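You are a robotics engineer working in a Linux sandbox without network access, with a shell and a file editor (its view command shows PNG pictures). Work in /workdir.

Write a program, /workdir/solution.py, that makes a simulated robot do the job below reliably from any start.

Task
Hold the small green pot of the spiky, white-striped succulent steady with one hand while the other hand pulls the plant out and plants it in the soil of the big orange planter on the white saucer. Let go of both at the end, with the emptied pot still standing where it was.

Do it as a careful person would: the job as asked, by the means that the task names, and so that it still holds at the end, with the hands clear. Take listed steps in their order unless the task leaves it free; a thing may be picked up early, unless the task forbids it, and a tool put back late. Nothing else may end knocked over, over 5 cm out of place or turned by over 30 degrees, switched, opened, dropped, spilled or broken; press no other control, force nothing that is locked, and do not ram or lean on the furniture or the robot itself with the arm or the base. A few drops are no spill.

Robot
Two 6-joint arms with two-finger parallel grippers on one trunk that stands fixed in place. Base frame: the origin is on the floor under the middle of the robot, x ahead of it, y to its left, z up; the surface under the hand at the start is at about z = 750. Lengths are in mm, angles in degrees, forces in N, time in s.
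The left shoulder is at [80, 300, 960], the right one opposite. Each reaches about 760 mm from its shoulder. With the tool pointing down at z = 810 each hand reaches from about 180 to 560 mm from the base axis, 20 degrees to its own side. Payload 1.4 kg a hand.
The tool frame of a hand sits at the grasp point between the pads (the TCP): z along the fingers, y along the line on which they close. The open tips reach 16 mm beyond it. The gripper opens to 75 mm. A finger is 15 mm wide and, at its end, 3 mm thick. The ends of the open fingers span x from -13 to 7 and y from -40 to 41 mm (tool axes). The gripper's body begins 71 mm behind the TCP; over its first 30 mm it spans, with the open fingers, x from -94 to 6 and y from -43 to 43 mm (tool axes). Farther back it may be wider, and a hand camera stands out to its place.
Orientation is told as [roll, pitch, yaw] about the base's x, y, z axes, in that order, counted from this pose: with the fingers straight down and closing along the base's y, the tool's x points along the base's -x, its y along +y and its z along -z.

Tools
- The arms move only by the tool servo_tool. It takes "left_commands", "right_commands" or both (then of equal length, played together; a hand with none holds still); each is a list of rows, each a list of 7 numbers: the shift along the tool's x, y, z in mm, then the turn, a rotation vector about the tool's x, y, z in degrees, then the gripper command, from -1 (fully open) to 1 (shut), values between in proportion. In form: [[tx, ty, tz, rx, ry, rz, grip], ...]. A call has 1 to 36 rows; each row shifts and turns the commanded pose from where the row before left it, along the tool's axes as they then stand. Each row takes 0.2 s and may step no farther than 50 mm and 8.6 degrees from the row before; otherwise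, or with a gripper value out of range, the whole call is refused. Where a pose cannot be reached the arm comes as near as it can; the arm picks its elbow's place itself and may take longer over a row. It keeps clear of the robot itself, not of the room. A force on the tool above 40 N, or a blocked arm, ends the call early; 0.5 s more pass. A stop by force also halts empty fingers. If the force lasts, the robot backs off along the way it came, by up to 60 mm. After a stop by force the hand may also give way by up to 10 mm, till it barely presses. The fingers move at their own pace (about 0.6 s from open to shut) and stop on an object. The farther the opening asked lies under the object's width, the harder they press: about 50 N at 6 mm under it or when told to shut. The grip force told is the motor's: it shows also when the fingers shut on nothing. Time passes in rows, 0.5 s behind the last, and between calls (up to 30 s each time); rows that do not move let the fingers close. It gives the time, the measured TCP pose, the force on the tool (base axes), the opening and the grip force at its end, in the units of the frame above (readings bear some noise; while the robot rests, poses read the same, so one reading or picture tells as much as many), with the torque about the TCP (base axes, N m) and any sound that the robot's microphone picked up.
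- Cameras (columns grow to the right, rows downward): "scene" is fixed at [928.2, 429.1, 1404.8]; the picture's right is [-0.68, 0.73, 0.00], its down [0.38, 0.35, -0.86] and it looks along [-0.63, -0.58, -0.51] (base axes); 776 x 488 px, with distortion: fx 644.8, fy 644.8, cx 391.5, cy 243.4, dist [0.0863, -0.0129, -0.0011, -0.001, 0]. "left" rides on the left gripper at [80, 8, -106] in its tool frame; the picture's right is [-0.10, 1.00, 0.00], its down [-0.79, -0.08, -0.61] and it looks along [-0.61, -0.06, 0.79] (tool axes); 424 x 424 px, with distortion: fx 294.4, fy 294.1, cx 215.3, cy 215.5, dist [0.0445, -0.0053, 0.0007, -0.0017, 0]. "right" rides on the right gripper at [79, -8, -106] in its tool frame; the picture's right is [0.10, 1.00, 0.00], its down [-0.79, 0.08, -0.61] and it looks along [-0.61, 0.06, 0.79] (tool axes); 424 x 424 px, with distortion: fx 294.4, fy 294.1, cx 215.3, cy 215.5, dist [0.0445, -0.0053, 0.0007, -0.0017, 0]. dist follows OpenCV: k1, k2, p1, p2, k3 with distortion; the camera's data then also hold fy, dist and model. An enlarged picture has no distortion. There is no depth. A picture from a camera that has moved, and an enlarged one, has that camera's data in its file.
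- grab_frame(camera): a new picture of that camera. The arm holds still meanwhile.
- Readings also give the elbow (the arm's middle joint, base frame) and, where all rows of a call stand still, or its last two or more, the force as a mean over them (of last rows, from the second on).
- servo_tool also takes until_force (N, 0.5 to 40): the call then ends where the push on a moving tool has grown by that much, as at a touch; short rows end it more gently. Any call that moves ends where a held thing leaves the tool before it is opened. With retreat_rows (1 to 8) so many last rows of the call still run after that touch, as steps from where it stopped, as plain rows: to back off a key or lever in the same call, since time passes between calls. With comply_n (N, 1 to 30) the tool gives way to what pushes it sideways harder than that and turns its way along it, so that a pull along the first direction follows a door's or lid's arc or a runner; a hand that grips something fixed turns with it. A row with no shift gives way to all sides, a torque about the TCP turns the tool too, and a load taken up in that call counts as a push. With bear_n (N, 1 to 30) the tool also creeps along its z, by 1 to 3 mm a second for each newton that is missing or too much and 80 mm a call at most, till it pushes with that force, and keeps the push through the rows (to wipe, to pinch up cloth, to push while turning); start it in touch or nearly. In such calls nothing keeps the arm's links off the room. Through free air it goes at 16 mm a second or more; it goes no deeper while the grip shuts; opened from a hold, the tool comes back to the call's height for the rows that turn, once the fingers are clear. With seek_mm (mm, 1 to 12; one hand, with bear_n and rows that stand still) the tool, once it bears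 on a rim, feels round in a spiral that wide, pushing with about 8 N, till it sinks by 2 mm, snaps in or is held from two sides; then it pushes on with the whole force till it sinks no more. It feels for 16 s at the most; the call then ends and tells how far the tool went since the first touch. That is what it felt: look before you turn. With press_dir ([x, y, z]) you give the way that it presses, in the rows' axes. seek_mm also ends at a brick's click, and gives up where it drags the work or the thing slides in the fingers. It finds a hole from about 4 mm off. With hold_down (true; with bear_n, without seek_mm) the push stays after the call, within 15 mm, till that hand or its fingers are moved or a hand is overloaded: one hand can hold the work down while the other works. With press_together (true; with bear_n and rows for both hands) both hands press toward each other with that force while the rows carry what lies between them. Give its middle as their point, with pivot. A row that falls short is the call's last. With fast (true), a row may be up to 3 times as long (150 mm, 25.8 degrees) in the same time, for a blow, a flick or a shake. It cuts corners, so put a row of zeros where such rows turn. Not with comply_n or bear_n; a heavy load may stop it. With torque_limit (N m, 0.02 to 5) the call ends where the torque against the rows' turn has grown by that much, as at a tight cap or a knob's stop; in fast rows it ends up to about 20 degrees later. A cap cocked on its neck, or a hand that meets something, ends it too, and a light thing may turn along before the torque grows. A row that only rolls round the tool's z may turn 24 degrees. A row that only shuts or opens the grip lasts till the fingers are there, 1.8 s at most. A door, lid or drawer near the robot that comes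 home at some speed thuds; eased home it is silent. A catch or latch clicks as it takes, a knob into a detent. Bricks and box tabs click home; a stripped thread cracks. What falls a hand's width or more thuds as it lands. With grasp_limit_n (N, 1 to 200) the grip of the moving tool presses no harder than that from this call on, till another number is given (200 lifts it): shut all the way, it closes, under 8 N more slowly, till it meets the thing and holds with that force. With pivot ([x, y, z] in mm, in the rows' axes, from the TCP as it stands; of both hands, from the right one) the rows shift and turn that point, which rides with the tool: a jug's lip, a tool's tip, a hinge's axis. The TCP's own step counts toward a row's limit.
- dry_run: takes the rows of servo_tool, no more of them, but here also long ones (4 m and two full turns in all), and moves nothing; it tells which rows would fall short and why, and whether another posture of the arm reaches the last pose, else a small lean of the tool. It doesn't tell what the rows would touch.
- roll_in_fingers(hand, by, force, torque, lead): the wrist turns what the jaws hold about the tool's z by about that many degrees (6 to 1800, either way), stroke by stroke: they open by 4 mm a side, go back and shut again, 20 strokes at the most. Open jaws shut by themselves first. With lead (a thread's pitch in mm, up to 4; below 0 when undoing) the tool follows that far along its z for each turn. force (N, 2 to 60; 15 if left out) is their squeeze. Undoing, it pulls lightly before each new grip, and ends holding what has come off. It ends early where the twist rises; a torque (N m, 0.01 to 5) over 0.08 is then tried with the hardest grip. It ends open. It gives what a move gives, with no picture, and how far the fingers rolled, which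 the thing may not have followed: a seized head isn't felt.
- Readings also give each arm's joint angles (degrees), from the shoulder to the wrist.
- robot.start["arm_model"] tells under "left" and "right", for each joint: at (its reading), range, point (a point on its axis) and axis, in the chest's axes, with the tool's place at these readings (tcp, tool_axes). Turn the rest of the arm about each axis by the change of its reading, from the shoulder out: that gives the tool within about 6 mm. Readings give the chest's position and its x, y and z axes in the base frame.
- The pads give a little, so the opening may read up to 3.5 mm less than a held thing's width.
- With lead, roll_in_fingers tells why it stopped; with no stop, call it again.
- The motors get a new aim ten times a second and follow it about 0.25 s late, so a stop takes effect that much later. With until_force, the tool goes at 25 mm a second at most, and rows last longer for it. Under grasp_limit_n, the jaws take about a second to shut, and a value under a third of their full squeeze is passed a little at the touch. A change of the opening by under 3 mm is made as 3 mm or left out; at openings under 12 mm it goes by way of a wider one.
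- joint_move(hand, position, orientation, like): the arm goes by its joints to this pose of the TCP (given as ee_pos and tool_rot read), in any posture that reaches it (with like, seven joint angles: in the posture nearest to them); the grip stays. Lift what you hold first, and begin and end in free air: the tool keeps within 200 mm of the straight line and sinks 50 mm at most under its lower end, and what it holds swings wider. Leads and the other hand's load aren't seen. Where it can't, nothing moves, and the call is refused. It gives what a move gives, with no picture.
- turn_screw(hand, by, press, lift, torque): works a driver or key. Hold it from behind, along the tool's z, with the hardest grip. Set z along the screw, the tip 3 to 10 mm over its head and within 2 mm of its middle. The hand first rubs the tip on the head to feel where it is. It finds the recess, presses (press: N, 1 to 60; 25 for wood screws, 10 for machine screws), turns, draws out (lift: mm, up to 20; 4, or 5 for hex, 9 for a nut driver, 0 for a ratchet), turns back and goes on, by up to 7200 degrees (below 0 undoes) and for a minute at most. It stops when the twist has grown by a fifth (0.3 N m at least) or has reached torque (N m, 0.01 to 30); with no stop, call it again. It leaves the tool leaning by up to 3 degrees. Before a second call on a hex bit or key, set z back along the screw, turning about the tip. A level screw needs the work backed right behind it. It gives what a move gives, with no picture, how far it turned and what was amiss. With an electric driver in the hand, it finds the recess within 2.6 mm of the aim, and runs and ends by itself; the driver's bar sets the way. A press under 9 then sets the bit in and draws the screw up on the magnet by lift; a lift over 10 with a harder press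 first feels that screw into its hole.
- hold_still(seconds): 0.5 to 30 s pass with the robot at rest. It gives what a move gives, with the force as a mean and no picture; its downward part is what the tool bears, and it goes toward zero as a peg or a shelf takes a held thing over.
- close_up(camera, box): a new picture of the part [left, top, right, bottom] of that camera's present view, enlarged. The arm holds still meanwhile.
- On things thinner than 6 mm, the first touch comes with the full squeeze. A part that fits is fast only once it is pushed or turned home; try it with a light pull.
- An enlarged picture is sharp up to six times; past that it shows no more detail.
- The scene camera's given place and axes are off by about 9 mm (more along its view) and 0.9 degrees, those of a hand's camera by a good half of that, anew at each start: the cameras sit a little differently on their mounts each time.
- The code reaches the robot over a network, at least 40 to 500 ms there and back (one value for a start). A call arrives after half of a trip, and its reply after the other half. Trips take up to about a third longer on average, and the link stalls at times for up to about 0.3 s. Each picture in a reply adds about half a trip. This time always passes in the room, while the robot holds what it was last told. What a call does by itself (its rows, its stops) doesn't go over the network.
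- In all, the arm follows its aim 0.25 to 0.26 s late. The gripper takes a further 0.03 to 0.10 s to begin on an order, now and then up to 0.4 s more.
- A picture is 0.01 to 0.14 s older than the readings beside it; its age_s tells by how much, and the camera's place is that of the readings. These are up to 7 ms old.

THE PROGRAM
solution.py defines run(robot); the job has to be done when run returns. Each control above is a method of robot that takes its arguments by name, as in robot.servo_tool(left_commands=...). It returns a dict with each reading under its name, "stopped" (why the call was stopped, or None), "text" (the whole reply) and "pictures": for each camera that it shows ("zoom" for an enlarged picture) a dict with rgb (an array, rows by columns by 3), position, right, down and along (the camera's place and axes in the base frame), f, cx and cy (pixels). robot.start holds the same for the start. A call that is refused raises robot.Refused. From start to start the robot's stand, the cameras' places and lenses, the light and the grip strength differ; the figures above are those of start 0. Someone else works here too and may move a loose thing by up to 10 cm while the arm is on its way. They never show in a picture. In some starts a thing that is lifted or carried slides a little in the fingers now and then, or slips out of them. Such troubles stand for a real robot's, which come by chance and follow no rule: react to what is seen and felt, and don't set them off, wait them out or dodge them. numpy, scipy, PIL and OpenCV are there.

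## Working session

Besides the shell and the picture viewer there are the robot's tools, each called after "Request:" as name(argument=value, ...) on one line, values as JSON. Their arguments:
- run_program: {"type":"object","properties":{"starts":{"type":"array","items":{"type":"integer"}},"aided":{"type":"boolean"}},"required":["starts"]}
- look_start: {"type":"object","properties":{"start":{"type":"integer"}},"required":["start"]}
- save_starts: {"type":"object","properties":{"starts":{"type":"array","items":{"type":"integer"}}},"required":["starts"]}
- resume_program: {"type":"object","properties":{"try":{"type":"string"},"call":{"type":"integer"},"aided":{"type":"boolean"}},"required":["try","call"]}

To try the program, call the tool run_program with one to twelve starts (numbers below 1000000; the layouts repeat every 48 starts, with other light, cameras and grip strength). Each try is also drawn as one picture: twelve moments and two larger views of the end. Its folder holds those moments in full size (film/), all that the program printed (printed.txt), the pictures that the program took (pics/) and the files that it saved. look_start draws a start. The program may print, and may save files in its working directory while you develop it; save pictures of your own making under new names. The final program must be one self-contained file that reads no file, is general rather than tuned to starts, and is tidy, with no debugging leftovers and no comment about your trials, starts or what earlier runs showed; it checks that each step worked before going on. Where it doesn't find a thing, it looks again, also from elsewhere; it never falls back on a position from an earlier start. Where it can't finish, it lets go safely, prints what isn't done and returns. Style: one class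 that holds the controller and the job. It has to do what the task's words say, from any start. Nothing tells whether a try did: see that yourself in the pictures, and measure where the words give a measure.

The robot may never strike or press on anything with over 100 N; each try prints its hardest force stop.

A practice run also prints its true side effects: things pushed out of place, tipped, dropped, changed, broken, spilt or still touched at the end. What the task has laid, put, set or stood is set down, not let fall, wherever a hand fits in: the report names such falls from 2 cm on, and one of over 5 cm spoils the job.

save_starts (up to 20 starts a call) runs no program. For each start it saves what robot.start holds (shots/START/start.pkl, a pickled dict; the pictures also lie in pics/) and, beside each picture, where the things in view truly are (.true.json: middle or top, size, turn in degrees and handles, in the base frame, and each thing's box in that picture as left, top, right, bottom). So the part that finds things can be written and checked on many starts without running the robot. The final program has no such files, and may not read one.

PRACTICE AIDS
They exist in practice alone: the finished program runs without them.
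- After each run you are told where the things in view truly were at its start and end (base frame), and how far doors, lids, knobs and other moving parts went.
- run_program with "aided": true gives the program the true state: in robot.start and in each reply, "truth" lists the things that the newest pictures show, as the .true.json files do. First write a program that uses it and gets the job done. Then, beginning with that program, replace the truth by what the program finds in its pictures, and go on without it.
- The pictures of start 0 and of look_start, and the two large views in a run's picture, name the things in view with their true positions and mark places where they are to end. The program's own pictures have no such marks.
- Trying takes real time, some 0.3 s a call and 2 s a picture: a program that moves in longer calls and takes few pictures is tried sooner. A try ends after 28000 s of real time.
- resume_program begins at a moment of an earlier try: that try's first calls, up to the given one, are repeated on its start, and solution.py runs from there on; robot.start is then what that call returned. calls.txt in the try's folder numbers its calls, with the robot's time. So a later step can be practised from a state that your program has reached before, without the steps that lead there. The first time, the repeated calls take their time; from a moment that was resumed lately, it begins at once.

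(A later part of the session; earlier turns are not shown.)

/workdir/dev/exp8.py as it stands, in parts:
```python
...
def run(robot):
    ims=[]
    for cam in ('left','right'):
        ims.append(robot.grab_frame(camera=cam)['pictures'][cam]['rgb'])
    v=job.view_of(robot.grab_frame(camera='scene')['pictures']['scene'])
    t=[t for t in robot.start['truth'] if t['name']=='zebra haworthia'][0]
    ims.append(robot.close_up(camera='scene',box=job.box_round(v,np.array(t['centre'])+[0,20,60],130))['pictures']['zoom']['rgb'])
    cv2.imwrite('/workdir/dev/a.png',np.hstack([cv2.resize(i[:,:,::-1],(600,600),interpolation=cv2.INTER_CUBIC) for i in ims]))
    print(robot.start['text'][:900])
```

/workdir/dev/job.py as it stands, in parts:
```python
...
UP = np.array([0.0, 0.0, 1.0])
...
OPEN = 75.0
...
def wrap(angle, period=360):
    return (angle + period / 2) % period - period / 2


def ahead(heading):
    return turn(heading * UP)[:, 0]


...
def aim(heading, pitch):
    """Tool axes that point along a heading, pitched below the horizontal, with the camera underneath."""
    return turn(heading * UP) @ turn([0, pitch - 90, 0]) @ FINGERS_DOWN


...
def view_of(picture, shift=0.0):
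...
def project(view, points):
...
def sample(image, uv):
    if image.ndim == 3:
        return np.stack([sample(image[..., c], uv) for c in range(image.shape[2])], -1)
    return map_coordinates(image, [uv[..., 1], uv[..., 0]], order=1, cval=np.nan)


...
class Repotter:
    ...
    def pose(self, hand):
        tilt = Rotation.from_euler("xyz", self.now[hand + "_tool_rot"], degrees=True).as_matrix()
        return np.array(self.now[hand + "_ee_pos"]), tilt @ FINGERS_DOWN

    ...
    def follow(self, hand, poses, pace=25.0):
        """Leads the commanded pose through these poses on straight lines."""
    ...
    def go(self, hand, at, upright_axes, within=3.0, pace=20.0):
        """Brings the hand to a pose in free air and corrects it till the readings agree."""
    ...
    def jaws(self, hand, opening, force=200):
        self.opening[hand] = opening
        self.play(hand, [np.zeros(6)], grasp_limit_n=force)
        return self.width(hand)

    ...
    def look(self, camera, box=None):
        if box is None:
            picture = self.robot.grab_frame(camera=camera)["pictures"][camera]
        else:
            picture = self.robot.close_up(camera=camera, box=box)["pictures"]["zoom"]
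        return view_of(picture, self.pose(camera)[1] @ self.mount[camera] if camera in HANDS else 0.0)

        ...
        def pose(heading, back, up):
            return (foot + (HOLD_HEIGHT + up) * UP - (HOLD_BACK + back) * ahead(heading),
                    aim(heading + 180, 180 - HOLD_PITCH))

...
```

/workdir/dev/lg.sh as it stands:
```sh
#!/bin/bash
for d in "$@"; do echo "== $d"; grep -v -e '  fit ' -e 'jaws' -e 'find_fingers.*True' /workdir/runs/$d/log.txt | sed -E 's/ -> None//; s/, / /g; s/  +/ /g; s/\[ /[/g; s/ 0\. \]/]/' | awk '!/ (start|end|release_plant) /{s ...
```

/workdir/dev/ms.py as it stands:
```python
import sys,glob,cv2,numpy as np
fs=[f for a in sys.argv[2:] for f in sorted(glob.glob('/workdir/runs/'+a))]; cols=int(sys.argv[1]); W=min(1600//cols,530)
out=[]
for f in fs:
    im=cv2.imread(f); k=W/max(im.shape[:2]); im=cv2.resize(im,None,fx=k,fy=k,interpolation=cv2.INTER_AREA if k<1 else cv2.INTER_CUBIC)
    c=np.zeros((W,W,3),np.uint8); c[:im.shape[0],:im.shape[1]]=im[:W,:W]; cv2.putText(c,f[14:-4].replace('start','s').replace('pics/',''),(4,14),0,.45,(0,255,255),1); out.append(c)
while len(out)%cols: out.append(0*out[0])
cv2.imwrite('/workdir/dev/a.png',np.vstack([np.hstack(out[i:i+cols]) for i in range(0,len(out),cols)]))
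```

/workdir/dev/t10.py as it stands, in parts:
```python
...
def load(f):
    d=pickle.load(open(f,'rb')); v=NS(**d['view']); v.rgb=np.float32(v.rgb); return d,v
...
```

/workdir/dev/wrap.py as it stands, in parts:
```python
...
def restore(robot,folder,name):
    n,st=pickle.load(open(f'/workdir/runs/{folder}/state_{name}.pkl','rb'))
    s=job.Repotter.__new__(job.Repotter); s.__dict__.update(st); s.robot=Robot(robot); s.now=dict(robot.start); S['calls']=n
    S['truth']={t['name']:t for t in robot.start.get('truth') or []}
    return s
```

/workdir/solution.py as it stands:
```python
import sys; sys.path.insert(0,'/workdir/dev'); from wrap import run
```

View /workdir/runs/020_start10/film.png

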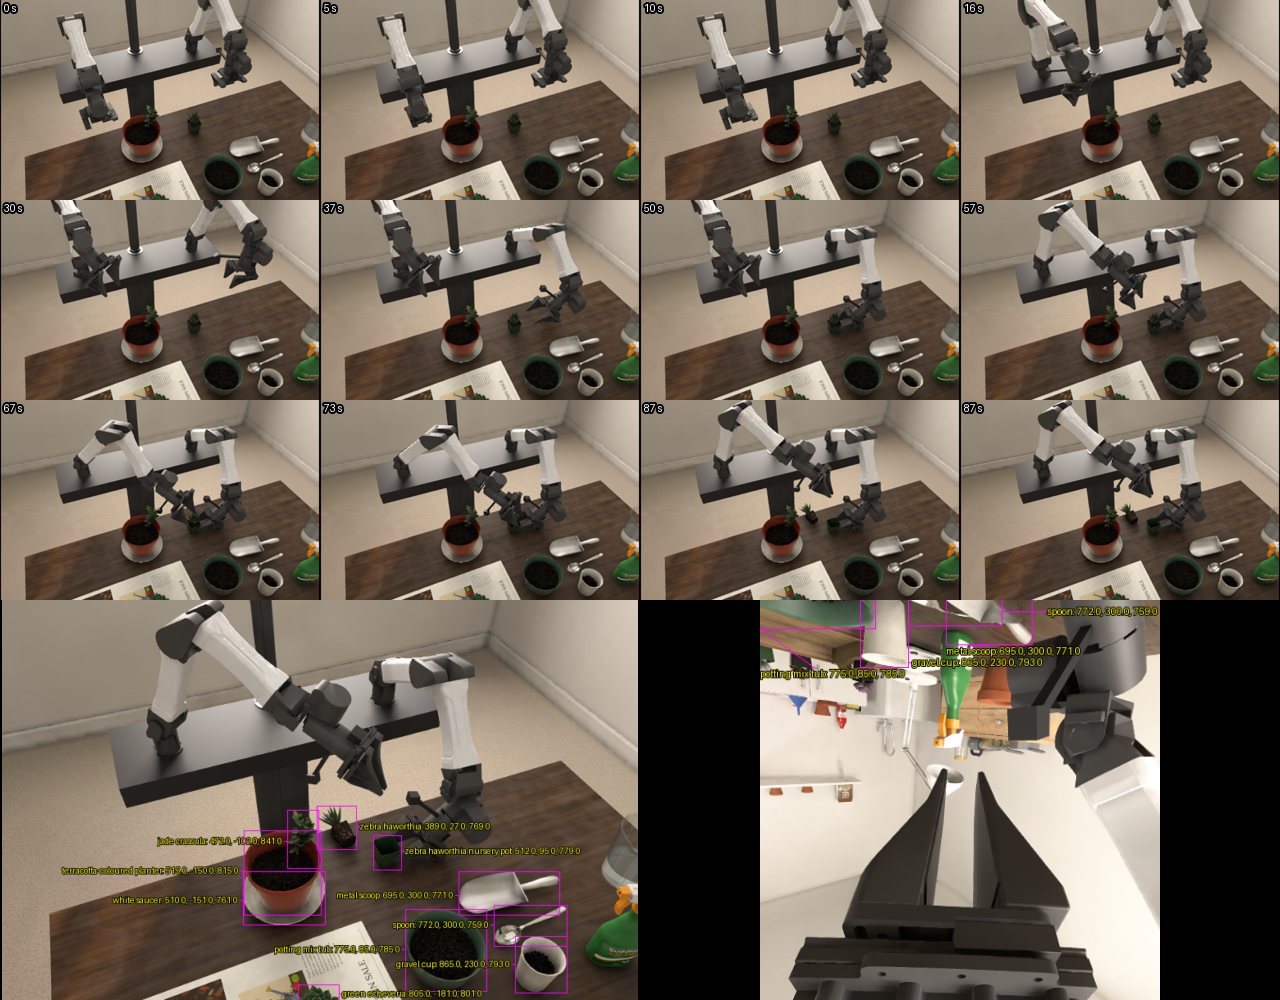

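```bash
cd /workdir; cat > dev/exp9.py <<'E'
import wrap,job,numpy as np
from job import *
def run(robot):
    s=wrap.restore(robot,'020_start10','pull_out')
    at,axes=s.command['right']; back=-ahead(40)
    try:
        s.look('right')
        for k in range(1,13):
            s.follow('right',[(at+k*10*UP,axes)],5); s.look('right')
    except Trouble as t: print(t)
E
echo "import sys; sys.path.insert(0,'/workdir/dev'); from exp9 import run" > solution.py
```

```text
(no output)
```

Request:
resume_program(try="020_start10", call=57, aided=true)

```text
start 10: the program crashed; ended at 83 s after 0 calls; force stops 0; side effects: pot spare is still touched; haworthia is still touched; picture: runs/021_start10/film.png
truly, at the start (base frame, mm): zebra haworthia nursery pot middle [510.0, 100.0, 779.0], turned -90.0 degrees; zebra haworthia middle [510.0, 98.0, 806.0], turned -90.0 degrees; terracotta-coloured planter middle [515.0, -149.0, 815.0], turned -90.0 degrees; jade crassula middle [472.0, -101.0, 841.0], turned -90.0 degrees; white saucer middle [510.0, -150.0, 761.0], turned -90.0 degrees; metal scoop middle [695.0, 300.0, 771.0], turned 82.0 degrees; spoon middle [772.0, 300.0, 759.0], turned -84.0 degrees; green echeveria middle [805.0, -181.0, 801.0], turned -89.0 degrees; green echeveria nursery pot middle [809.0, -179.0, 779.0], turned -89.0 degrees; watering jug middle [735.0, 585.0, 822.0], turned 110.0 degrees
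truly, at the end (base frame, mm): zebra haworthia nursery pot middle [512.0, 95.0, 779.0], turned -91.0 degrees; zebra haworthia middle [514.0, 92.0, 872.0], turned -91.0 degrees; jade crassula middle [472.0, -101.0, 841.0], turned -90.0 degrees; metal scoop middle [695.0, 300.0, 771.0], turned 82.0 degrees; terracotta-coloured planter middle [515.0, -149.0, 815.0], turned -90.0 degrees; potting mix tub middle [775.0, 85.0, 785.0], turned -90.0 degrees; white saucer middle [510.0, -150.0, 761.0], turned -90.0 degrees; spoon middle [772.0, 300.0, 759.0], turned -84.0 degrees; gravel cup middle [865.0, 230.0, 793.0], turned -90.0 degrees; green echeveria middle [805.0, -181.0, 801.0], turned -89.0 degrees; green echeveria nursery pot middle [809.0, -179.0, 779.0], turned -89.0 degrees; plant mister trigger middle [865.0, 361.0, 930.0], turned to -0.0 degrees (shut 0.0, open 20.0)
truly, parts that move: plant mister trigger turns from 0 (shut) to 20 (open) degrees: -0 at the start, -0 to -0 on the way, -0 at the end
Traceback (most recent call last):
  File "/workdir/dev/exp9.py", line 4, in run
    s=wrap.restore(robot,'020_start10','pull_out')
      ^^^^^^^^^^^^
AttributeError: 'function' object has no attribute 'restore'
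```

```bash
cd /workdir; d=$(ls -d runs/* | tail -1); echo $d; cut -d'|' -f1,3 $d/moves.txt | sed -E 's/ F \[[^]]*\]//; s/ q \[[^]]*\]//; s/  +/ /g'; dev/lg.sh 020_start1 020_start12 | grep -v -e spot -e 'measure left' -e 'right pot'
```

```text
runs/021_start10
== 020_start1
[0 #0] start pot [610 150 779] y-90 t0 z750 | plant [610 148 806] y-90 t0 z753 | jade [572 -51 841] y-90 t0 z757 | planter [615 -99 815] y-90 t0 z754
[13 #15] measure right planter -> ([616.2 -97.3 750.7] -1.91) lean R[1.4 0.7] 
[19 #20] measure right planter -> ([620.4 -94. 753. ] -0.90) lean R[-0. -0. 0.] 
[22 #22] survey_planter [620.4 -94. 753. ] [9.1 -10.6 -0. ] 60.19 pot [610 150 779] y-90 t0 z750 | plant [610 148 806] y-90 t0 z753
[50 #45] hold_pot 48.50 75.00 pot [612 150 779] y-89 t1 z750 | plant [612 147 807] y-89 t1 z753
[70 #63] grip_plant 48.30 56.80 19 88.24 7.09 pot [613 149 779] y-88 t1 z750 | plant [613 144 807] y-88 t2 z752
[83 #72] pull_out 48.30 56.80 19 88.24 7.09 pot [613 149 782] y-87 t0 z753 | plant [613 143 869] y-88 t3 z814
[86 #73] carry 48.30 56.80 19 88.24 7.09 pot [613 149 780] y-88 t1 z750 | plant [556 97 1004] y-88 t9 z945
[93 #76] measure right planter -> ([619.3 -86.5 750.9] -0.66) lean R[-0. 0. 0.] 
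[93 #76] check_planter 48.30 56.80 19 88.24 7.09 pot [613 149 780] y-88 t1 z750 | plant [546 -178 960] y-56 t16 z897
[99 #80] measure right planter -> ([619.5 -93.2 755.2] 3.09) lean R[0. -0.1] 
[105 #82] measure right planter -> ([620.6 -93.5 755.1] -4.16) lean R[-0.1 -0.1] 
[110 #84] measure right planter -> ([619. -94.2 755.6] -0.34) lean R[-0.1 -0.] 
[140 #90] plant 48.10 53.80 19 88.24 7.09 pot [613 148 779] y-87 t1 z750 | plant [632 -114 845] y-74 t12 z784
[150 #96] release_plant 48.10 75.00 19 88.24 7.09 pot [613 148 779] y-87 t1 z750 | plant [626 -112 851] y-75 t13 z790 | jade [569 -48 841] y-92 t0 z758 | planter [611 -97 815] y-90 t0 z754
[157 #99] release_pot 75.00 75.00 19 88.24 7.09 pot [614 147 779] y-87 t0 z750 | plant [626 -112 851] y-75 t13 z790
[157 #99] end pot [614 147 779] y-87 t0 z750 | plant [626 -112 851] y-75 t13 z790 | jade [569 -48 841] y-92 t0 z758 | planter [611 -97 815] y-90 t0 z754
== 020_start12
[0 #0] start pot [510 50 779] y-90 t0 z750 | plant [510 48 806] y-90 t0 z753 | jade [472 -151 841] y-90 t0 z757 | planter [515 -199 815] y-90 t0 z754
[11 #15] measure right planter -> ([515.7 -194. 753. ] 2.43) lean R[-0.5 -2.3] 
[16 #19] measure right planter -> ([515.3 -197.5 760.1] 4.61) lean R[-2.1 -3.1] 
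[20 #21] survey_planter [515.3 -197.5 760.1] [10. -9.8 -0. ] 62.69 pot [510 50 779] y-90 t0 z750 | plant [510 48 806] y-90 t0 z753
[41 #38] hold_pot 45.50 74.80 pot [510 48 779] y-89 t0 z750 | plant [510 46 806] y-89 t0 z753
[58 #53] grip_plant 45.50 57.10 25 89.12 4.89 pot [510 47 779] y-89 t0 z750 | plant [511 43 807] y-89 t3 z752
[68 #60] pull_out 45.50 56.80 25 89.12 4.89 pot [510 46 779] y-89 t0 z750 | plant [508 40 872] y-90 t2 z817
[71 #61] carry 45.50 56.80 25 89.12 4.89 pot [510 46 779] y-89 t0 z750 | plant [445 -7 995] y-89 t4 z939
[78 #64] measure right planter -> ([520.7 -185.2 752. ] 3.24) lean R[-1.9 -3.3] 
[78 #64] check_planter 45.50 56.80 25 89.12 4.89 pot [511 46 779] y-89 t0 z750 | plant [444 -280 961] y-56 t10 z901
[84 #68] measure right planter -> ([520.5 -185.5 758.9] 1.41) lean R[-2. -3.2] 
[91 #70] measure right planter -> ([525. -184. 759.3] -3.00) lean R[-2.2 -3.] 
[96 #72] measure right planter -> ([520.1 -191.2 758.6] 15.80) lean R[-1.2 -3.6] 
[130 #78] plant 45.50 56.80 25 89.12 4.89 pot [511 46 779] y-89 t0 z750 | plant [536 -209 842] y-68 t6 z784
[138 #83] release_plant 45.50 74.80 25 89.12 4.89 pot [511 46 779] y-89 t0 z750 | plant [534 -208 852] y-67 t6 z794 | jade [472 -151 841] y-91 t0 z758 | planter [515 -200 815] y-90 t0 z754
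[147 #86] release_pot 75.10 74.80 25 89.12 4.89 pot [511 46 779] y-89 t0 z750 | plant [533 -208 853] y-66 t6 z796
[147 #86] end pot [511 46 779] y-89 t0 z750 | plant [533 -208 853] y-66 t6 z796 | jade [472 -151 841] y-91 t0 z758 | planter [515 -200 815] y-90 t0 z754cut: runs/021_start10/moves.txt: No such file or directory
```

```bash
cd /workdir; sed -i 's/^import wrap,job,numpy as np/import wrap as W,job,numpy as np/; s/wrap\.restore/W.restore/' dev/exp9.py
```

```text
(no output)
```

Request:
resume_program(try="020_start10", call=57, aided=true)

```text
start 10: the program ran to its end; ended at 94 s after 10 calls; force stops 0; side effects: pot spare is still touched; haworthia was dropped, not set down; picture: runs/022_start10/film.png
truly, at the start (base frame, mm): zebra haworthia nursery pot middle [510.0, 100.0, 779.0], turned -90.0 degrees; zebra haworthia middle [510.0, 98.0, 806.0], turned -90.0 degrees; terracotta-coloured planter middle [515.0, -149.0, 815.0], turned -90.0 degrees; jade crassula middle [472.0, -101.0, 841.0], turned -90.0 degrees; white saucer middle [510.0, -150.0, 761.0], turned -90.0 degrees; metal scoop middle [695.0, 300.0, 771.0], turned 82.0 degrees; spoon middle [772.0, 300.0, 759.0], turned -84.0 degrees; green echeveria middle [805.0, -181.0, 801.0], turned -89.0 degrees; green echeveria nursery pot middle [809.0, -179.0, 779.0], turned -89.0 degrees; watering jug middle [735.0, 585.0, 822.0], turned 110.0 degrees
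truly, at the end (base frame, mm): zebra haworthia nursery pot middle [512.0, 95.0, 780.0], turned -91.0 degrees; zebra haworthia middle [420.0, 65.0, 774.0], turned -114.0 degrees; jade crassula middle [472.0, -101.0, 841.0], turned -90.0 degrees; metal scoop middle [695.0, 300.0, 771.0], turned 82.0 degrees; terracotta-coloured planter middle [515.0, -149.0, 815.0], turned -90.0 degrees; potting mix tub middle [775.0, 85.0, 785.0], turned -90.0 degrees; white saucer middle [510.0, -150.0, 761.0], turned -90.0 degrees; spoon middle [772.0, 300.0, 759.0], turned -84.0 degrees; gravel cup middle [865.0, 230.0, 793.0], turned -90.0 degrees; green echeveria middle [805.0, -181.0, 801.0], turned -89.0 degrees; plant mister trigger middle [865.0, 361.0, 930.0], turned to -0.0 degrees (shut 0.0, open 20.0)
truly, parts that move: plant mister trigger turns from 0 (shut) to 20 (open) degrees: -0 at the start, -0 to -0 on the way, -0 at the end
the right hand stopped in row 3 (right hand): the held thing left the tool; the commanded pose is now the measured one
```

```bash
cd /workdir; d=$(ls -d runs/* | tail -1); echo $d; cut -d'|' -f1,3 $d/moves.txt | sed -E 's/ F \[[^]]*\]//; s/ q \[[^]]*\]//; s/  +/ /g'
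```

```text
runs/022_start10
[85 #59] r 3 p [521.9 102. 906.6] c-p [ 4.7 4. 22.2] rot [ 1.8 -2.2 -0.1] w 55.9 | plant [513, 91, 879] y-91 t3 z824 
[87 #61] r 3 p [520.9 101. 912.4] c-p [ 5.7 5. 26.4] rot [ 2.2 -2.6 -0. ] w 55.9 | plant [512, 90, 885] y-91 t2 z830 
[89 #63] r 3 p [520. 99.9 919.7] c-p [ 6.6 6.1 29.1] rot [ 2.6 -3.1 0. ] w 55.9 | plant [511, 88, 892] y-91 t2 z837 
[91 #65] r 3 p [520.4 98.5 924.9] c-p [ 6.2 7.5 33.9] rot [ 3.2 -3.5 0.1] w 55.9 | plant [511, 87, 897] y-91 t2 z843 
[94 #67] r 3 p [525.5 104. 954.6] c-p [0. 0. 0.] rot [0. 0. 0.] w 35.9 | plant [420, 65, 774] y-114 t82 z737 
```

```bash
cd /workdir; cat > dev/exp9.py <<'E'
import wrap as W,job,numpy as np
from job import *
def run(robot):
    s=W.restore(robot,'020_start10','pull_out')
    at,axes=s.command['right']; back=-ahead(40)
    try:
        s.look('left')
        for k in range(1,5):
            s.follow('right',[(at+k*12*back,axes)],5)
        s.look('right')
        for k in range(1,11):
            s.follow('right',[(at+48*back+k*12*UP,axes)],5)
    except Trouble as t: print(t)
E
```

```text
(no output)
```

Request:
resume_program(try="020_start10", call=57, aided=true)

```text
start 10: the program ran to its end; ended at 95 s after 9 calls; force stops 0; side effects: pot spare is still touched; haworthia was dropped, not set down; picture: runs/023_start10/film.png
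truly, at the start (base frame, mm): zebra haworthia nursery pot middle [510.0, 100.0, 779.0], turned -90.0 degrees; zebra haworthia middle [510.0, 98.0, 806.0], turned -90.0 degrees; terracotta-coloured planter middle [515.0, -149.0, 815.0], turned -90.0 degrees; jade crassula middle [472.0, -101.0, 841.0], turned -90.0 degrees; white saucer middle [510.0, -150.0, 761.0], turned -90.0 degrees; metal scoop middle [695.0, 300.0, 771.0], turned 82.0 degrees; spoon middle [772.0, 300.0, 759.0], turned -84.0 degrees; green echeveria middle [805.0, -181.0, 801.0], turned -89.0 degrees; green echeveria nursery pot middle [809.0, -179.0, 779.0], turned -89.0 degrees; watering jug middle [735.0, 585.0, 822.0], turned 110.0 degrees
truly, at the end (base frame, mm): zebra haworthia nursery pot middle [512.0, 95.0, 779.0], turned -91.0 degrees; zebra haworthia middle [417.0, -73.0, 775.0], turned -26.0 degrees; jade crassula middle [472.0, -101.0, 841.0], turned -90.0 degrees; metal scoop middle [695.0, 300.0, 771.0], turned 82.0 degrees; terracotta-coloured planter middle [515.0, -149.0, 815.0], turned -90.0 degrees; potting mix tub middle [775.0, 85.0, 785.0], turned -90.0 degrees; white saucer middle [510.0, -150.0, 761.0], turned -90.0 degrees; spoon middle [772.0, 300.0, 759.0], turned -84.0 degrees; gravel cup middle [865.0, 230.0, 793.0], turned -90.0 degrees; green echeveria middle [805.0, -181.0, 801.0], turned -89.0 degrees
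truly, parts that move: plant mister trigger turns from 0 (shut) to 20 (open) degrees: -0 at the start, -0 to -0 on the way, -0 at the end
the right hand stopped in row 3 (right hand): the held thing left the tool; the commanded pose is now the measured one
```

```bash
cd /workdir; d=$(ls -d runs/* | tail -1); echo $d; cut -d'|' -f1,3 $d/moves.txt | sed -E 's/ F \[[^]]*\]//; s/ q \[[^]]*\]//; s/  +/ /g'; ls $d/pics $d/film;  python dev/ms.py 4 "${d#runs/}/pics/*[1-9]_*.png" '022_start10/pics/*[1-9]_right.png'
```

```text
runs/023_start10
[85 #59] r 3 p [515.5 96. 904.1] c-p [ 1.9 2.3 14.7] rot [ 1.4 -1.7 -0.2] w 55.9 | plant [506, 85, 877] y-91 t3 z822 
[87 #60] r 3 p [506.4 88.7 903.9] c-p [ 1.8 1.9 14.9] rot [ 1.4 -1.7 -0.1] w 55.9 | plant [497, 77, 877] y-91 t3 z822 
[88 #61] r 3 p [496.9 81.2 905.1] c-p [ 2.1 1.7 13.7] rot [ 1.4 -1.6 -0.2] w 55.9 | plant [488, 69, 878] y-91 t3 z823 
[90 #62] r 3 p [488.3 73.2 905.9] c-p [ 1.5 2. 12.9] rot [ 1.4 -1.6 -0.2] w 55.9 | plant [480, 62, 879] y-91 t3 z824 
[91 #64] r 3 p [487.1 72.3 915.4] c-p [ 2.7 2.9 15.4] rot [ 1.2 -1.4 -0.2] w 55.9 | plant [479, 61, 888] y-91 t3 z833 
[93 #65] r 3 p [486. 71.8 925. ] c-p [ 3.8 3.4 17.8] rot [ 1.4 -1.6 -0.2] w 55.9 | plant [478, 60, 898] y-91 t3 z843 
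[95 #66] r 3 p [489.5 73.6 943.4] c-p [0. 0. 0.] rot [0. 0. 0.] w 36.1 | plant [417, -73, 775] y-26 t84 z729 
runs/023_start10/film:
00_82s.png
01_82s.png
02_88s.png
03_88s.png
04_88s.png
05_88s.png
06_95s.png
07_95s.png
08_95s.png
09_95s.png
10_95s.png
11_95s.png

runs/023_start10/pics:
073_left.json
073_left.png
079_right.json
079_right.png
```

```bash
cd /workdir; cat > dev/exp9.py <<'E'
import wrap as W,job,numpy as np
from job import *
def run(robot):
    s=W.restore(robot,'020_start10','pull_out')
    at,axes=s.command['right']; back=-ahead(40)
    try:
        s.jaws('right',0,7)
        s.follow('right',[(at+48*back,axes)],8)
        for k in range(1,11):
            s.follow('right',[(at+48*back+k*12*UP,axes)],5)
    except Trouble as t: print(t)
E
cat > dev/t13.py <<'E'
import pickle,numpy as np,job,cv2
from job import *
ims=[]
for n in (10,4):
    st=pickle.load(open(f'/workdir/shots/{n}/start.pkl','rb')); v=view_of(st['pictures']['scene'])
    x,y=np.mgrid[1000:200:-1.,600:-600:-1.]
    im=np.uint8(np.nan_to_num(sample(v.rgb,project(v,np.stack([x,y,0*x+750],-1)))))[:,:,::-1].copy()
    for X in range(300,1000,100): cv2.line(im,(0,1000-X),(1200,1000-X),(0,255,255),1); cv2.putText(im,str(X),(0,1000-X),0,.8,(0,255,255),2)
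    for Y in range(-500,600,100): cv2.line(im,(600-Y,0),(600-Y,800),(0,255,255),1); cv2.putText(im,str(Y),(600-Y,790),0,.8,(0,255,255),2)
    ims.append(cv2.resize(im,None,fx=.62,fy=.62,interpolation=cv2.INTER_AREA))
cv2.imwrite('/workdir/dev/a.png',np.hstack(ims))
E
cd dev; python t13.py
```

```text
(no output)
```

Request:
resume_program(try="020_start10", call=57, aided=true)

```text
start 10: the program ran to its end; ended at 92 s after 5 calls; force stops 0; side effects: haworthia on the floor; pot spare is still touched; haworthia was dropped, not set down; picture: runs/024_start10/film.png
truly, at the start (base frame, mm): zebra haworthia nursery pot middle [510.0, 100.0, 779.0], turned -90.0 degrees; zebra haworthia middle [510.0, 98.0, 806.0], turned -90.0 degrees; terracotta-coloured planter middle [515.0, -149.0, 815.0], turned -90.0 degrees; jade crassula middle [472.0, -101.0, 841.0], turned -90.0 degrees; white saucer middle [510.0, -150.0, 761.0], turned -90.0 degrees; metal scoop middle [695.0, 300.0, 771.0], turned 82.0 degrees; spoon middle [772.0, 300.0, 759.0], turned -84.0 degrees; green echeveria middle [805.0, -181.0, 801.0], turned -89.0 degrees; green echeveria nursery pot middle [809.0, -179.0, 779.0], turned -89.0 degrees; watering jug middle [735.0, 585.0, 822.0], turned 110.0 degrees
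truly, at the end (base frame, mm): zebra haworthia nursery pot middle [512.0, 95.0, 779.0], turned -91.0 degrees; zebra haworthia middle [257.0, 368.0, 58.0], turned 71.0 degrees; jade crassula middle [472.0, -101.0, 841.0], turned -90.0 degrees; metal scoop middle [695.0, 300.0, 771.0], turned 82.0 degrees; terracotta-coloured planter middle [515.0, -149.0, 815.0], turned -90.0 degrees; potting mix tub middle [775.0, 85.0, 785.0], turned -90.0 degrees; white saucer middle [510.0, -150.0, 761.0], turned -90.0 degrees; spoon middle [772.0, 300.0, 759.0], turned -84.0 degrees; gravel cup middle [865.0, 230.0, 793.0], turned -90.0 degrees; green echeveria middle [805.0, -181.0, 801.0], turned -89.0 degrees
truly, parts that move: plant mister trigger turns from 0 (shut) to 20 (open) degrees: -0 at the start, -0 to -0 on the way, -0 at the end
the right hand stopped in row 3 (right hand): the held thing left the tool; the commanded pose is now the measured one
```

```bash
cd /workdir; d=$(ls -d runs/* | tail -1); echo $d; cut -d'|' -f1,3 $d/moves.txt | sed -E 's/ F \[[^]]*\]//; s/ q \[[^]]*\]//; s/  +/ /g'
```

```text
runs/024_start10
[85 #58] r 1 p [523. 102.8 900.4] c-p [ 3.6 3.2 18.4] rot [ 1.3 -1.6 -0.1] w 56.4 | plant [514, 92, 873] y-91 t3 z818 
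[87 #59] r 7 p [488.5 73.3 905.6] c-p [ 1.3 1.9 13.2] rot [ 1.2 -1.5 -0.2] w 56.4 | plant [480, 62, 879] y-91 t3 z824 
[88 #60] r 3 p [486.6 71.9 913.8] c-p [ 3.2 3.3 17. ] rot [ 1.2 -1.5 -0.2] w 56.4 | plant [478, 60, 887] y-91 t3 z832 
[90 #61] r 3 p [486.5 71.3 925.3] c-p [ 3.3 3.9 17.5] rot [ 1.2 -1.5 -0.2] w 56.4 | plant [478, 60, 899] y-91 t3 z844 
[92 #62] r 3 p [488. 73. 944.1] c-p [0. 0. 0.] rot [0. 0. 0.] w 40.5 | plant [203, 352, 52] y63 t56 z-10 
```

View /workdir/dev/a.png

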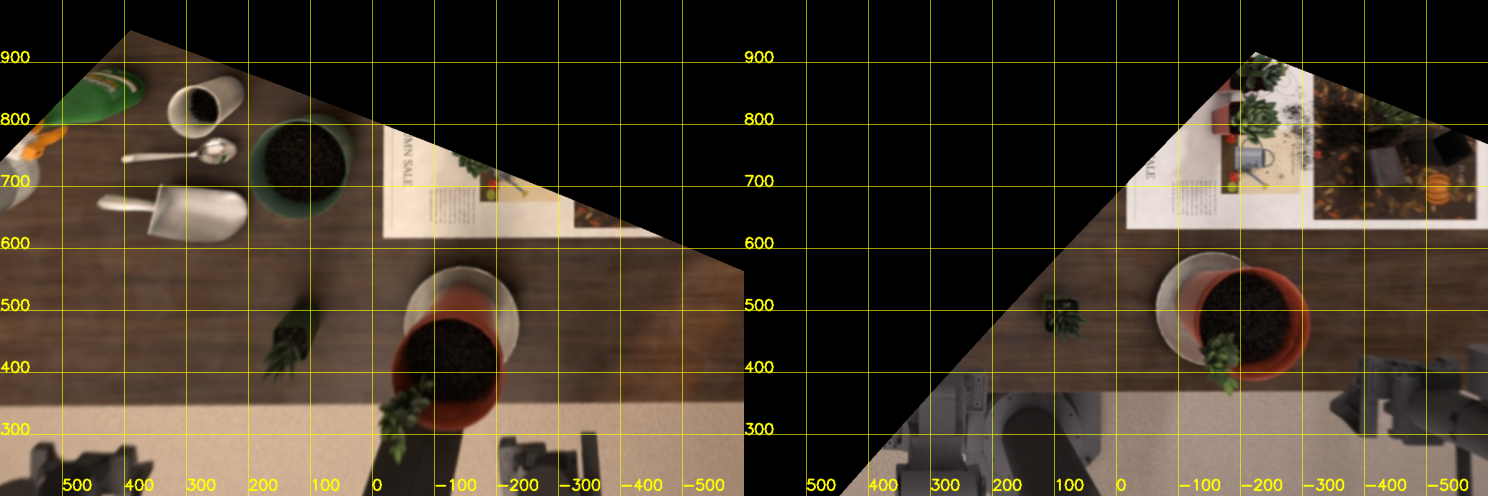

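```bash
cd /workdir; cat > dev/exp9.py <<'E'
import wrap as W,job,numpy as np
from job import *
def run(robot):
    s=W.restore(robot,'020_start10','pull_out')
    at,axes=s.pose('right'); back=-ahead(40); up=aim(40,25)
    try:
        p=at+np.array([20,-100,0.])
        s.follow('right',[(at+[0,-40,15],axes),(p+15*UP,axes)],8)
        s.go('right',p-62*UP,aim(30,25),2,8)
        s.follow('right',[(s.command['right'][0]-8*UP,s.command['right'][1])],4)
        s.jaws('right',OPEN)
        s.go('right',p-(69+25)*UP,aim(30,25),2,8)
        s.jaws('right',0,25); s.look('right')
        at,axes=s.command['right']
        for k in range(1,11):
            s.follow('right',[(at+k*20*UP,axes)],7)
        s.look('right')
    except Trouble as t: print(t)
E
```

```text
(no output)
```

Request:
resume_program(try="020_start10", call=57, aided=true)

```text
start 10: the program ran to its end; ended at 88 s after 1 calls; force stops 0; side effects: crassula green is still touched; pot spare is still touched; picture: runs/025_start10/film.png
truly, at the start (base frame, mm): zebra haworthia nursery pot middle [510.0, 100.0, 779.0], turned -90.0 degrees; zebra haworthia middle [510.0, 98.0, 806.0], turned -90.0 degrees; terracotta-coloured planter middle [515.0, -149.0, 815.0], turned -90.0 degrees; jade crassula middle [472.0, -101.0, 841.0], turned -90.0 degrees; white saucer middle [510.0, -150.0, 761.0], turned -90.0 degrees; metal scoop middle [695.0, 300.0, 771.0], turned 82.0 degrees; spoon middle [772.0, 300.0, 759.0], turned -84.0 degrees; green echeveria middle [805.0, -181.0, 801.0], turned -89.0 degrees; green echeveria nursery pot middle [809.0, -179.0, 779.0], turned -89.0 degrees; watering jug middle [735.0, 585.0, 822.0], turned 110.0 degrees
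truly, at the end (base frame, mm): zebra haworthia nursery pot middle [512.0, 95.0, 779.0], turned -91.0 degrees; zebra haworthia middle [452.0, 24.0, 776.0], turned -57.0 degrees; jade crassula middle [473.0, -105.0, 843.0], turned -87.0 degrees; terracotta-coloured planter middle [515.0, -149.0, 815.0], turned -90.0 degrees; white saucer middle [510.0, -150.0, 761.0], turned -90.0 degrees; metal scoop middle [695.0, 300.0, 771.0], turned 82.0 degrees; potting mix tub middle [775.0, 85.0, 785.0], turned -90.0 degrees; spoon middle [772.0, 300.0, 759.0], turned -84.0 degrees; green echeveria middle [805.0, -181.0, 801.0], turned -89.0 degrees; gravel cup middle [865.0, 230.0, 793.0], turned -90.0 degrees
truly, parts that move: plant mister trigger turns from 0 (shut) to 20 (open) degrees: -0 at the start, -0 to -0 on the way, -0 at the end
the right hand stopped in row 14 (right hand): the held thing left the tool; the commanded pose is now the measured one
```

```bash
cd /workdir; d=$(ls -d runs/* | tail -1); echo $d; cut -d'|' -f1,3 $d/moves.txt | sed -E 's/ F \[[^]]*\]//; s/ q \[[^]]*\]//; s/ rot \[[^]]*\]//; s/  +/ /g'
```

```text
runs/025_start10
[88 #58] r 14 p [540.5 5.3 906.4] c-p [0. 0. 0.] w 24.2 | plant [452, 24, 776] y-57 t84 z739 
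```

```bash
cd /workdir; sed -i 's/p=at+np.array(\[20,-100,0.\])/p=at+np.array([-45,-55,0.])/; s/\[(at+\[0,-40,15\],axes),(p+15\*UP,axes)\]/[(p+15*UP,axes)]/; s/aim(30,25)/aim(40,25)/g' dev/exp9.py
```

```text
(no output)
```

Request:
resume_program(try="020_start10", call=57, aided=true)

```text
start 10: the program ran to its end; ended at 113 s after 20 calls; force stops 0; side effects: pot spare is still touched; haworthia is still touched; picture: runs/026_start10/film.png
truly, at the start (base frame, mm): zebra haworthia nursery pot middle [510.0, 100.0, 779.0], turned -90.0 degrees; zebra haworthia middle [510.0, 98.0, 806.0], turned -90.0 degrees; terracotta-coloured planter middle [515.0, -149.0, 815.0], turned -90.0 degrees; jade crassula middle [472.0, -101.0, 841.0], turned -90.0 degrees; white saucer middle [510.0, -150.0, 761.0], turned -90.0 degrees; metal scoop middle [695.0, 300.0, 771.0], turned 82.0 degrees; spoon middle [772.0, 300.0, 759.0], turned -84.0 degrees; green echeveria middle [805.0, -181.0, 801.0], turned -89.0 degrees; green echeveria nursery pot middle [809.0, -179.0, 779.0], turned -89.0 degrees; watering jug middle [735.0, 585.0, 822.0], turned 110.0 degrees
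truly, at the end (base frame, mm): zebra haworthia nursery pot middle [512.0, 95.0, 779.0], turned -91.0 degrees; zebra haworthia middle [460.0, 36.0, 956.0], turned -93.0 degrees; jade crassula middle [472.0, -101.0, 841.0], turned -90.0 degrees; metal scoop middle [695.0, 300.0, 771.0], turned 82.0 degrees; terracotta-coloured planter middle [515.0, -149.0, 815.0], turned -90.0 degrees; potting mix tub middle [775.0, 85.0, 785.0], turned -90.0 degrees; white saucer middle [510.0, -150.0, 761.0], turned -90.0 degrees; spoon middle [772.0, 300.0, 759.0], turned -84.0 degrees; gravel cup middle [865.0, 230.0, 793.0], turned -90.0 degrees; green echeveria middle [805.0, -181.0, 801.0], turned -89.0 degrees
truly, parts that move: plant mister trigger turns from 0 (shut) to 20 (open) degrees: -0 at the start, -0 to -0 on the way, -0 at the end
```

```bash
cd /workdir; d=$(ls -d runs/* | tail -1); echo $d; cut -d'|' -f1,3 $d/moves.txt | sed -E 's/ F \[[^]]*\]//; s/ q \[[^]]*\]//; s/ rot \[[^]]*\]//; s/  +/ /g'
```

```text
runs/026_start10
[86 #58] r 10 p [475.8 47.1 904.4] c-p [ 2.2 0.7 10.2] w 55.9 | plant [466, 36, 878] y-91 t2 z824 
[89 #59] r 10 p [477.1 47. 839.9] c-p [ 0.9 0.8 -2.3] w 55.9 | plant [467, 36, 815] y-91 t3 z760 
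[90 #60] r 1 p [477.2 47. 837.1] c-p [ 0.8 0.8 -1.2] w 55.9 | plant [467, 35, 813] y-91 t3 z758 
[92 #61] r 3 p [477.5 46.7 829.3] c-p [ 0.5 1.1 -1.4] w 55.9 | plant [467, 35, 805] y-91 t3 z750 
[93 #62] r 1 p [479. 48.2 831.2] c-p [-1. -0.4 -3.3] w 75.0 | plant [468, 39, 803] y-91 t0 z750 
[94 #63] r 3 p [478.9 48.1 810. ] c-p [-0.9 -0.3 -4.4] w 75.0 | plant [468, 39, 803] y-91 t0 z750 
[95 #64] r 1 p [478.7 48.2 806.3] c-p [-0.9 -0.2 -4. ] w 75.0 | plant [468, 39, 803] y-91 t0 z750 
[97 #65] r 1 p [478. 48. 805.2] c-p [-0.2 -0. -2.9] w 55.2 | plant [470, 37, 803] y-91 t1 z750 
[99 #67] r 3 p [475.3 46.2 811.2] c-p [ 2.5 1.8 11.1] w 55.2 | plant [467, 34, 809] y-91 t1 z755 
[101 #68] r 3 p [472.6 45.1 828.3] c-p [ 5.2 2.9 14. ] w 55.2 | plant [465, 33, 825] y-91 t2 z771 
[102 #69] r 3 p [472.6 44.6 847.9] c-p [ 5.2 3.4 14.4] w 55.0 | plant [465, 32, 845] y-91 t2 z790 
[104 #70] r 3 p [473.2 45.3 868. ] c-p [ 4.6 2.7 14.3] w 55.0 | plant [466, 33, 865] y-91 t2 z810 
[106 #71] r 3 p [474.2 45.1 887.6] c-p [ 3.6 2.9 14.7] w 55.4 | plant [457, 34, 859] y-93 t12 z799 
[107 #72] r 3 p [474.6 45.8 907.3] c-p [ 3.2 2.2 15. ] w 55.4 | plant [457, 34, 878] y-93 t12 z819 
[108 #73] r 3 p [474.9 46.1 926.7] c-p [ 2.9 1.9 15.6] w 55.4 | plant [458, 35, 897] y-93 t12 z838 
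[110 #74] r 3 p [475.3 45.8 946.1] c-p [ 2.5 2.2 16.2] w 55.4 | plant [458, 35, 917] y-93 t12 z857 
[111 #75] r 3 p [475.7 46. 966.2] c-p [ 2.1 2. 16.1] w 55.4 | plant [459, 35, 937] y-93 t12 z877 
[113 #76] r 3 p [476.4 46.6 985.8] c-p [ 1.4 1.4 16.5] w 55.4 | plant [460, 36, 956] y-93 t12 z897 
```

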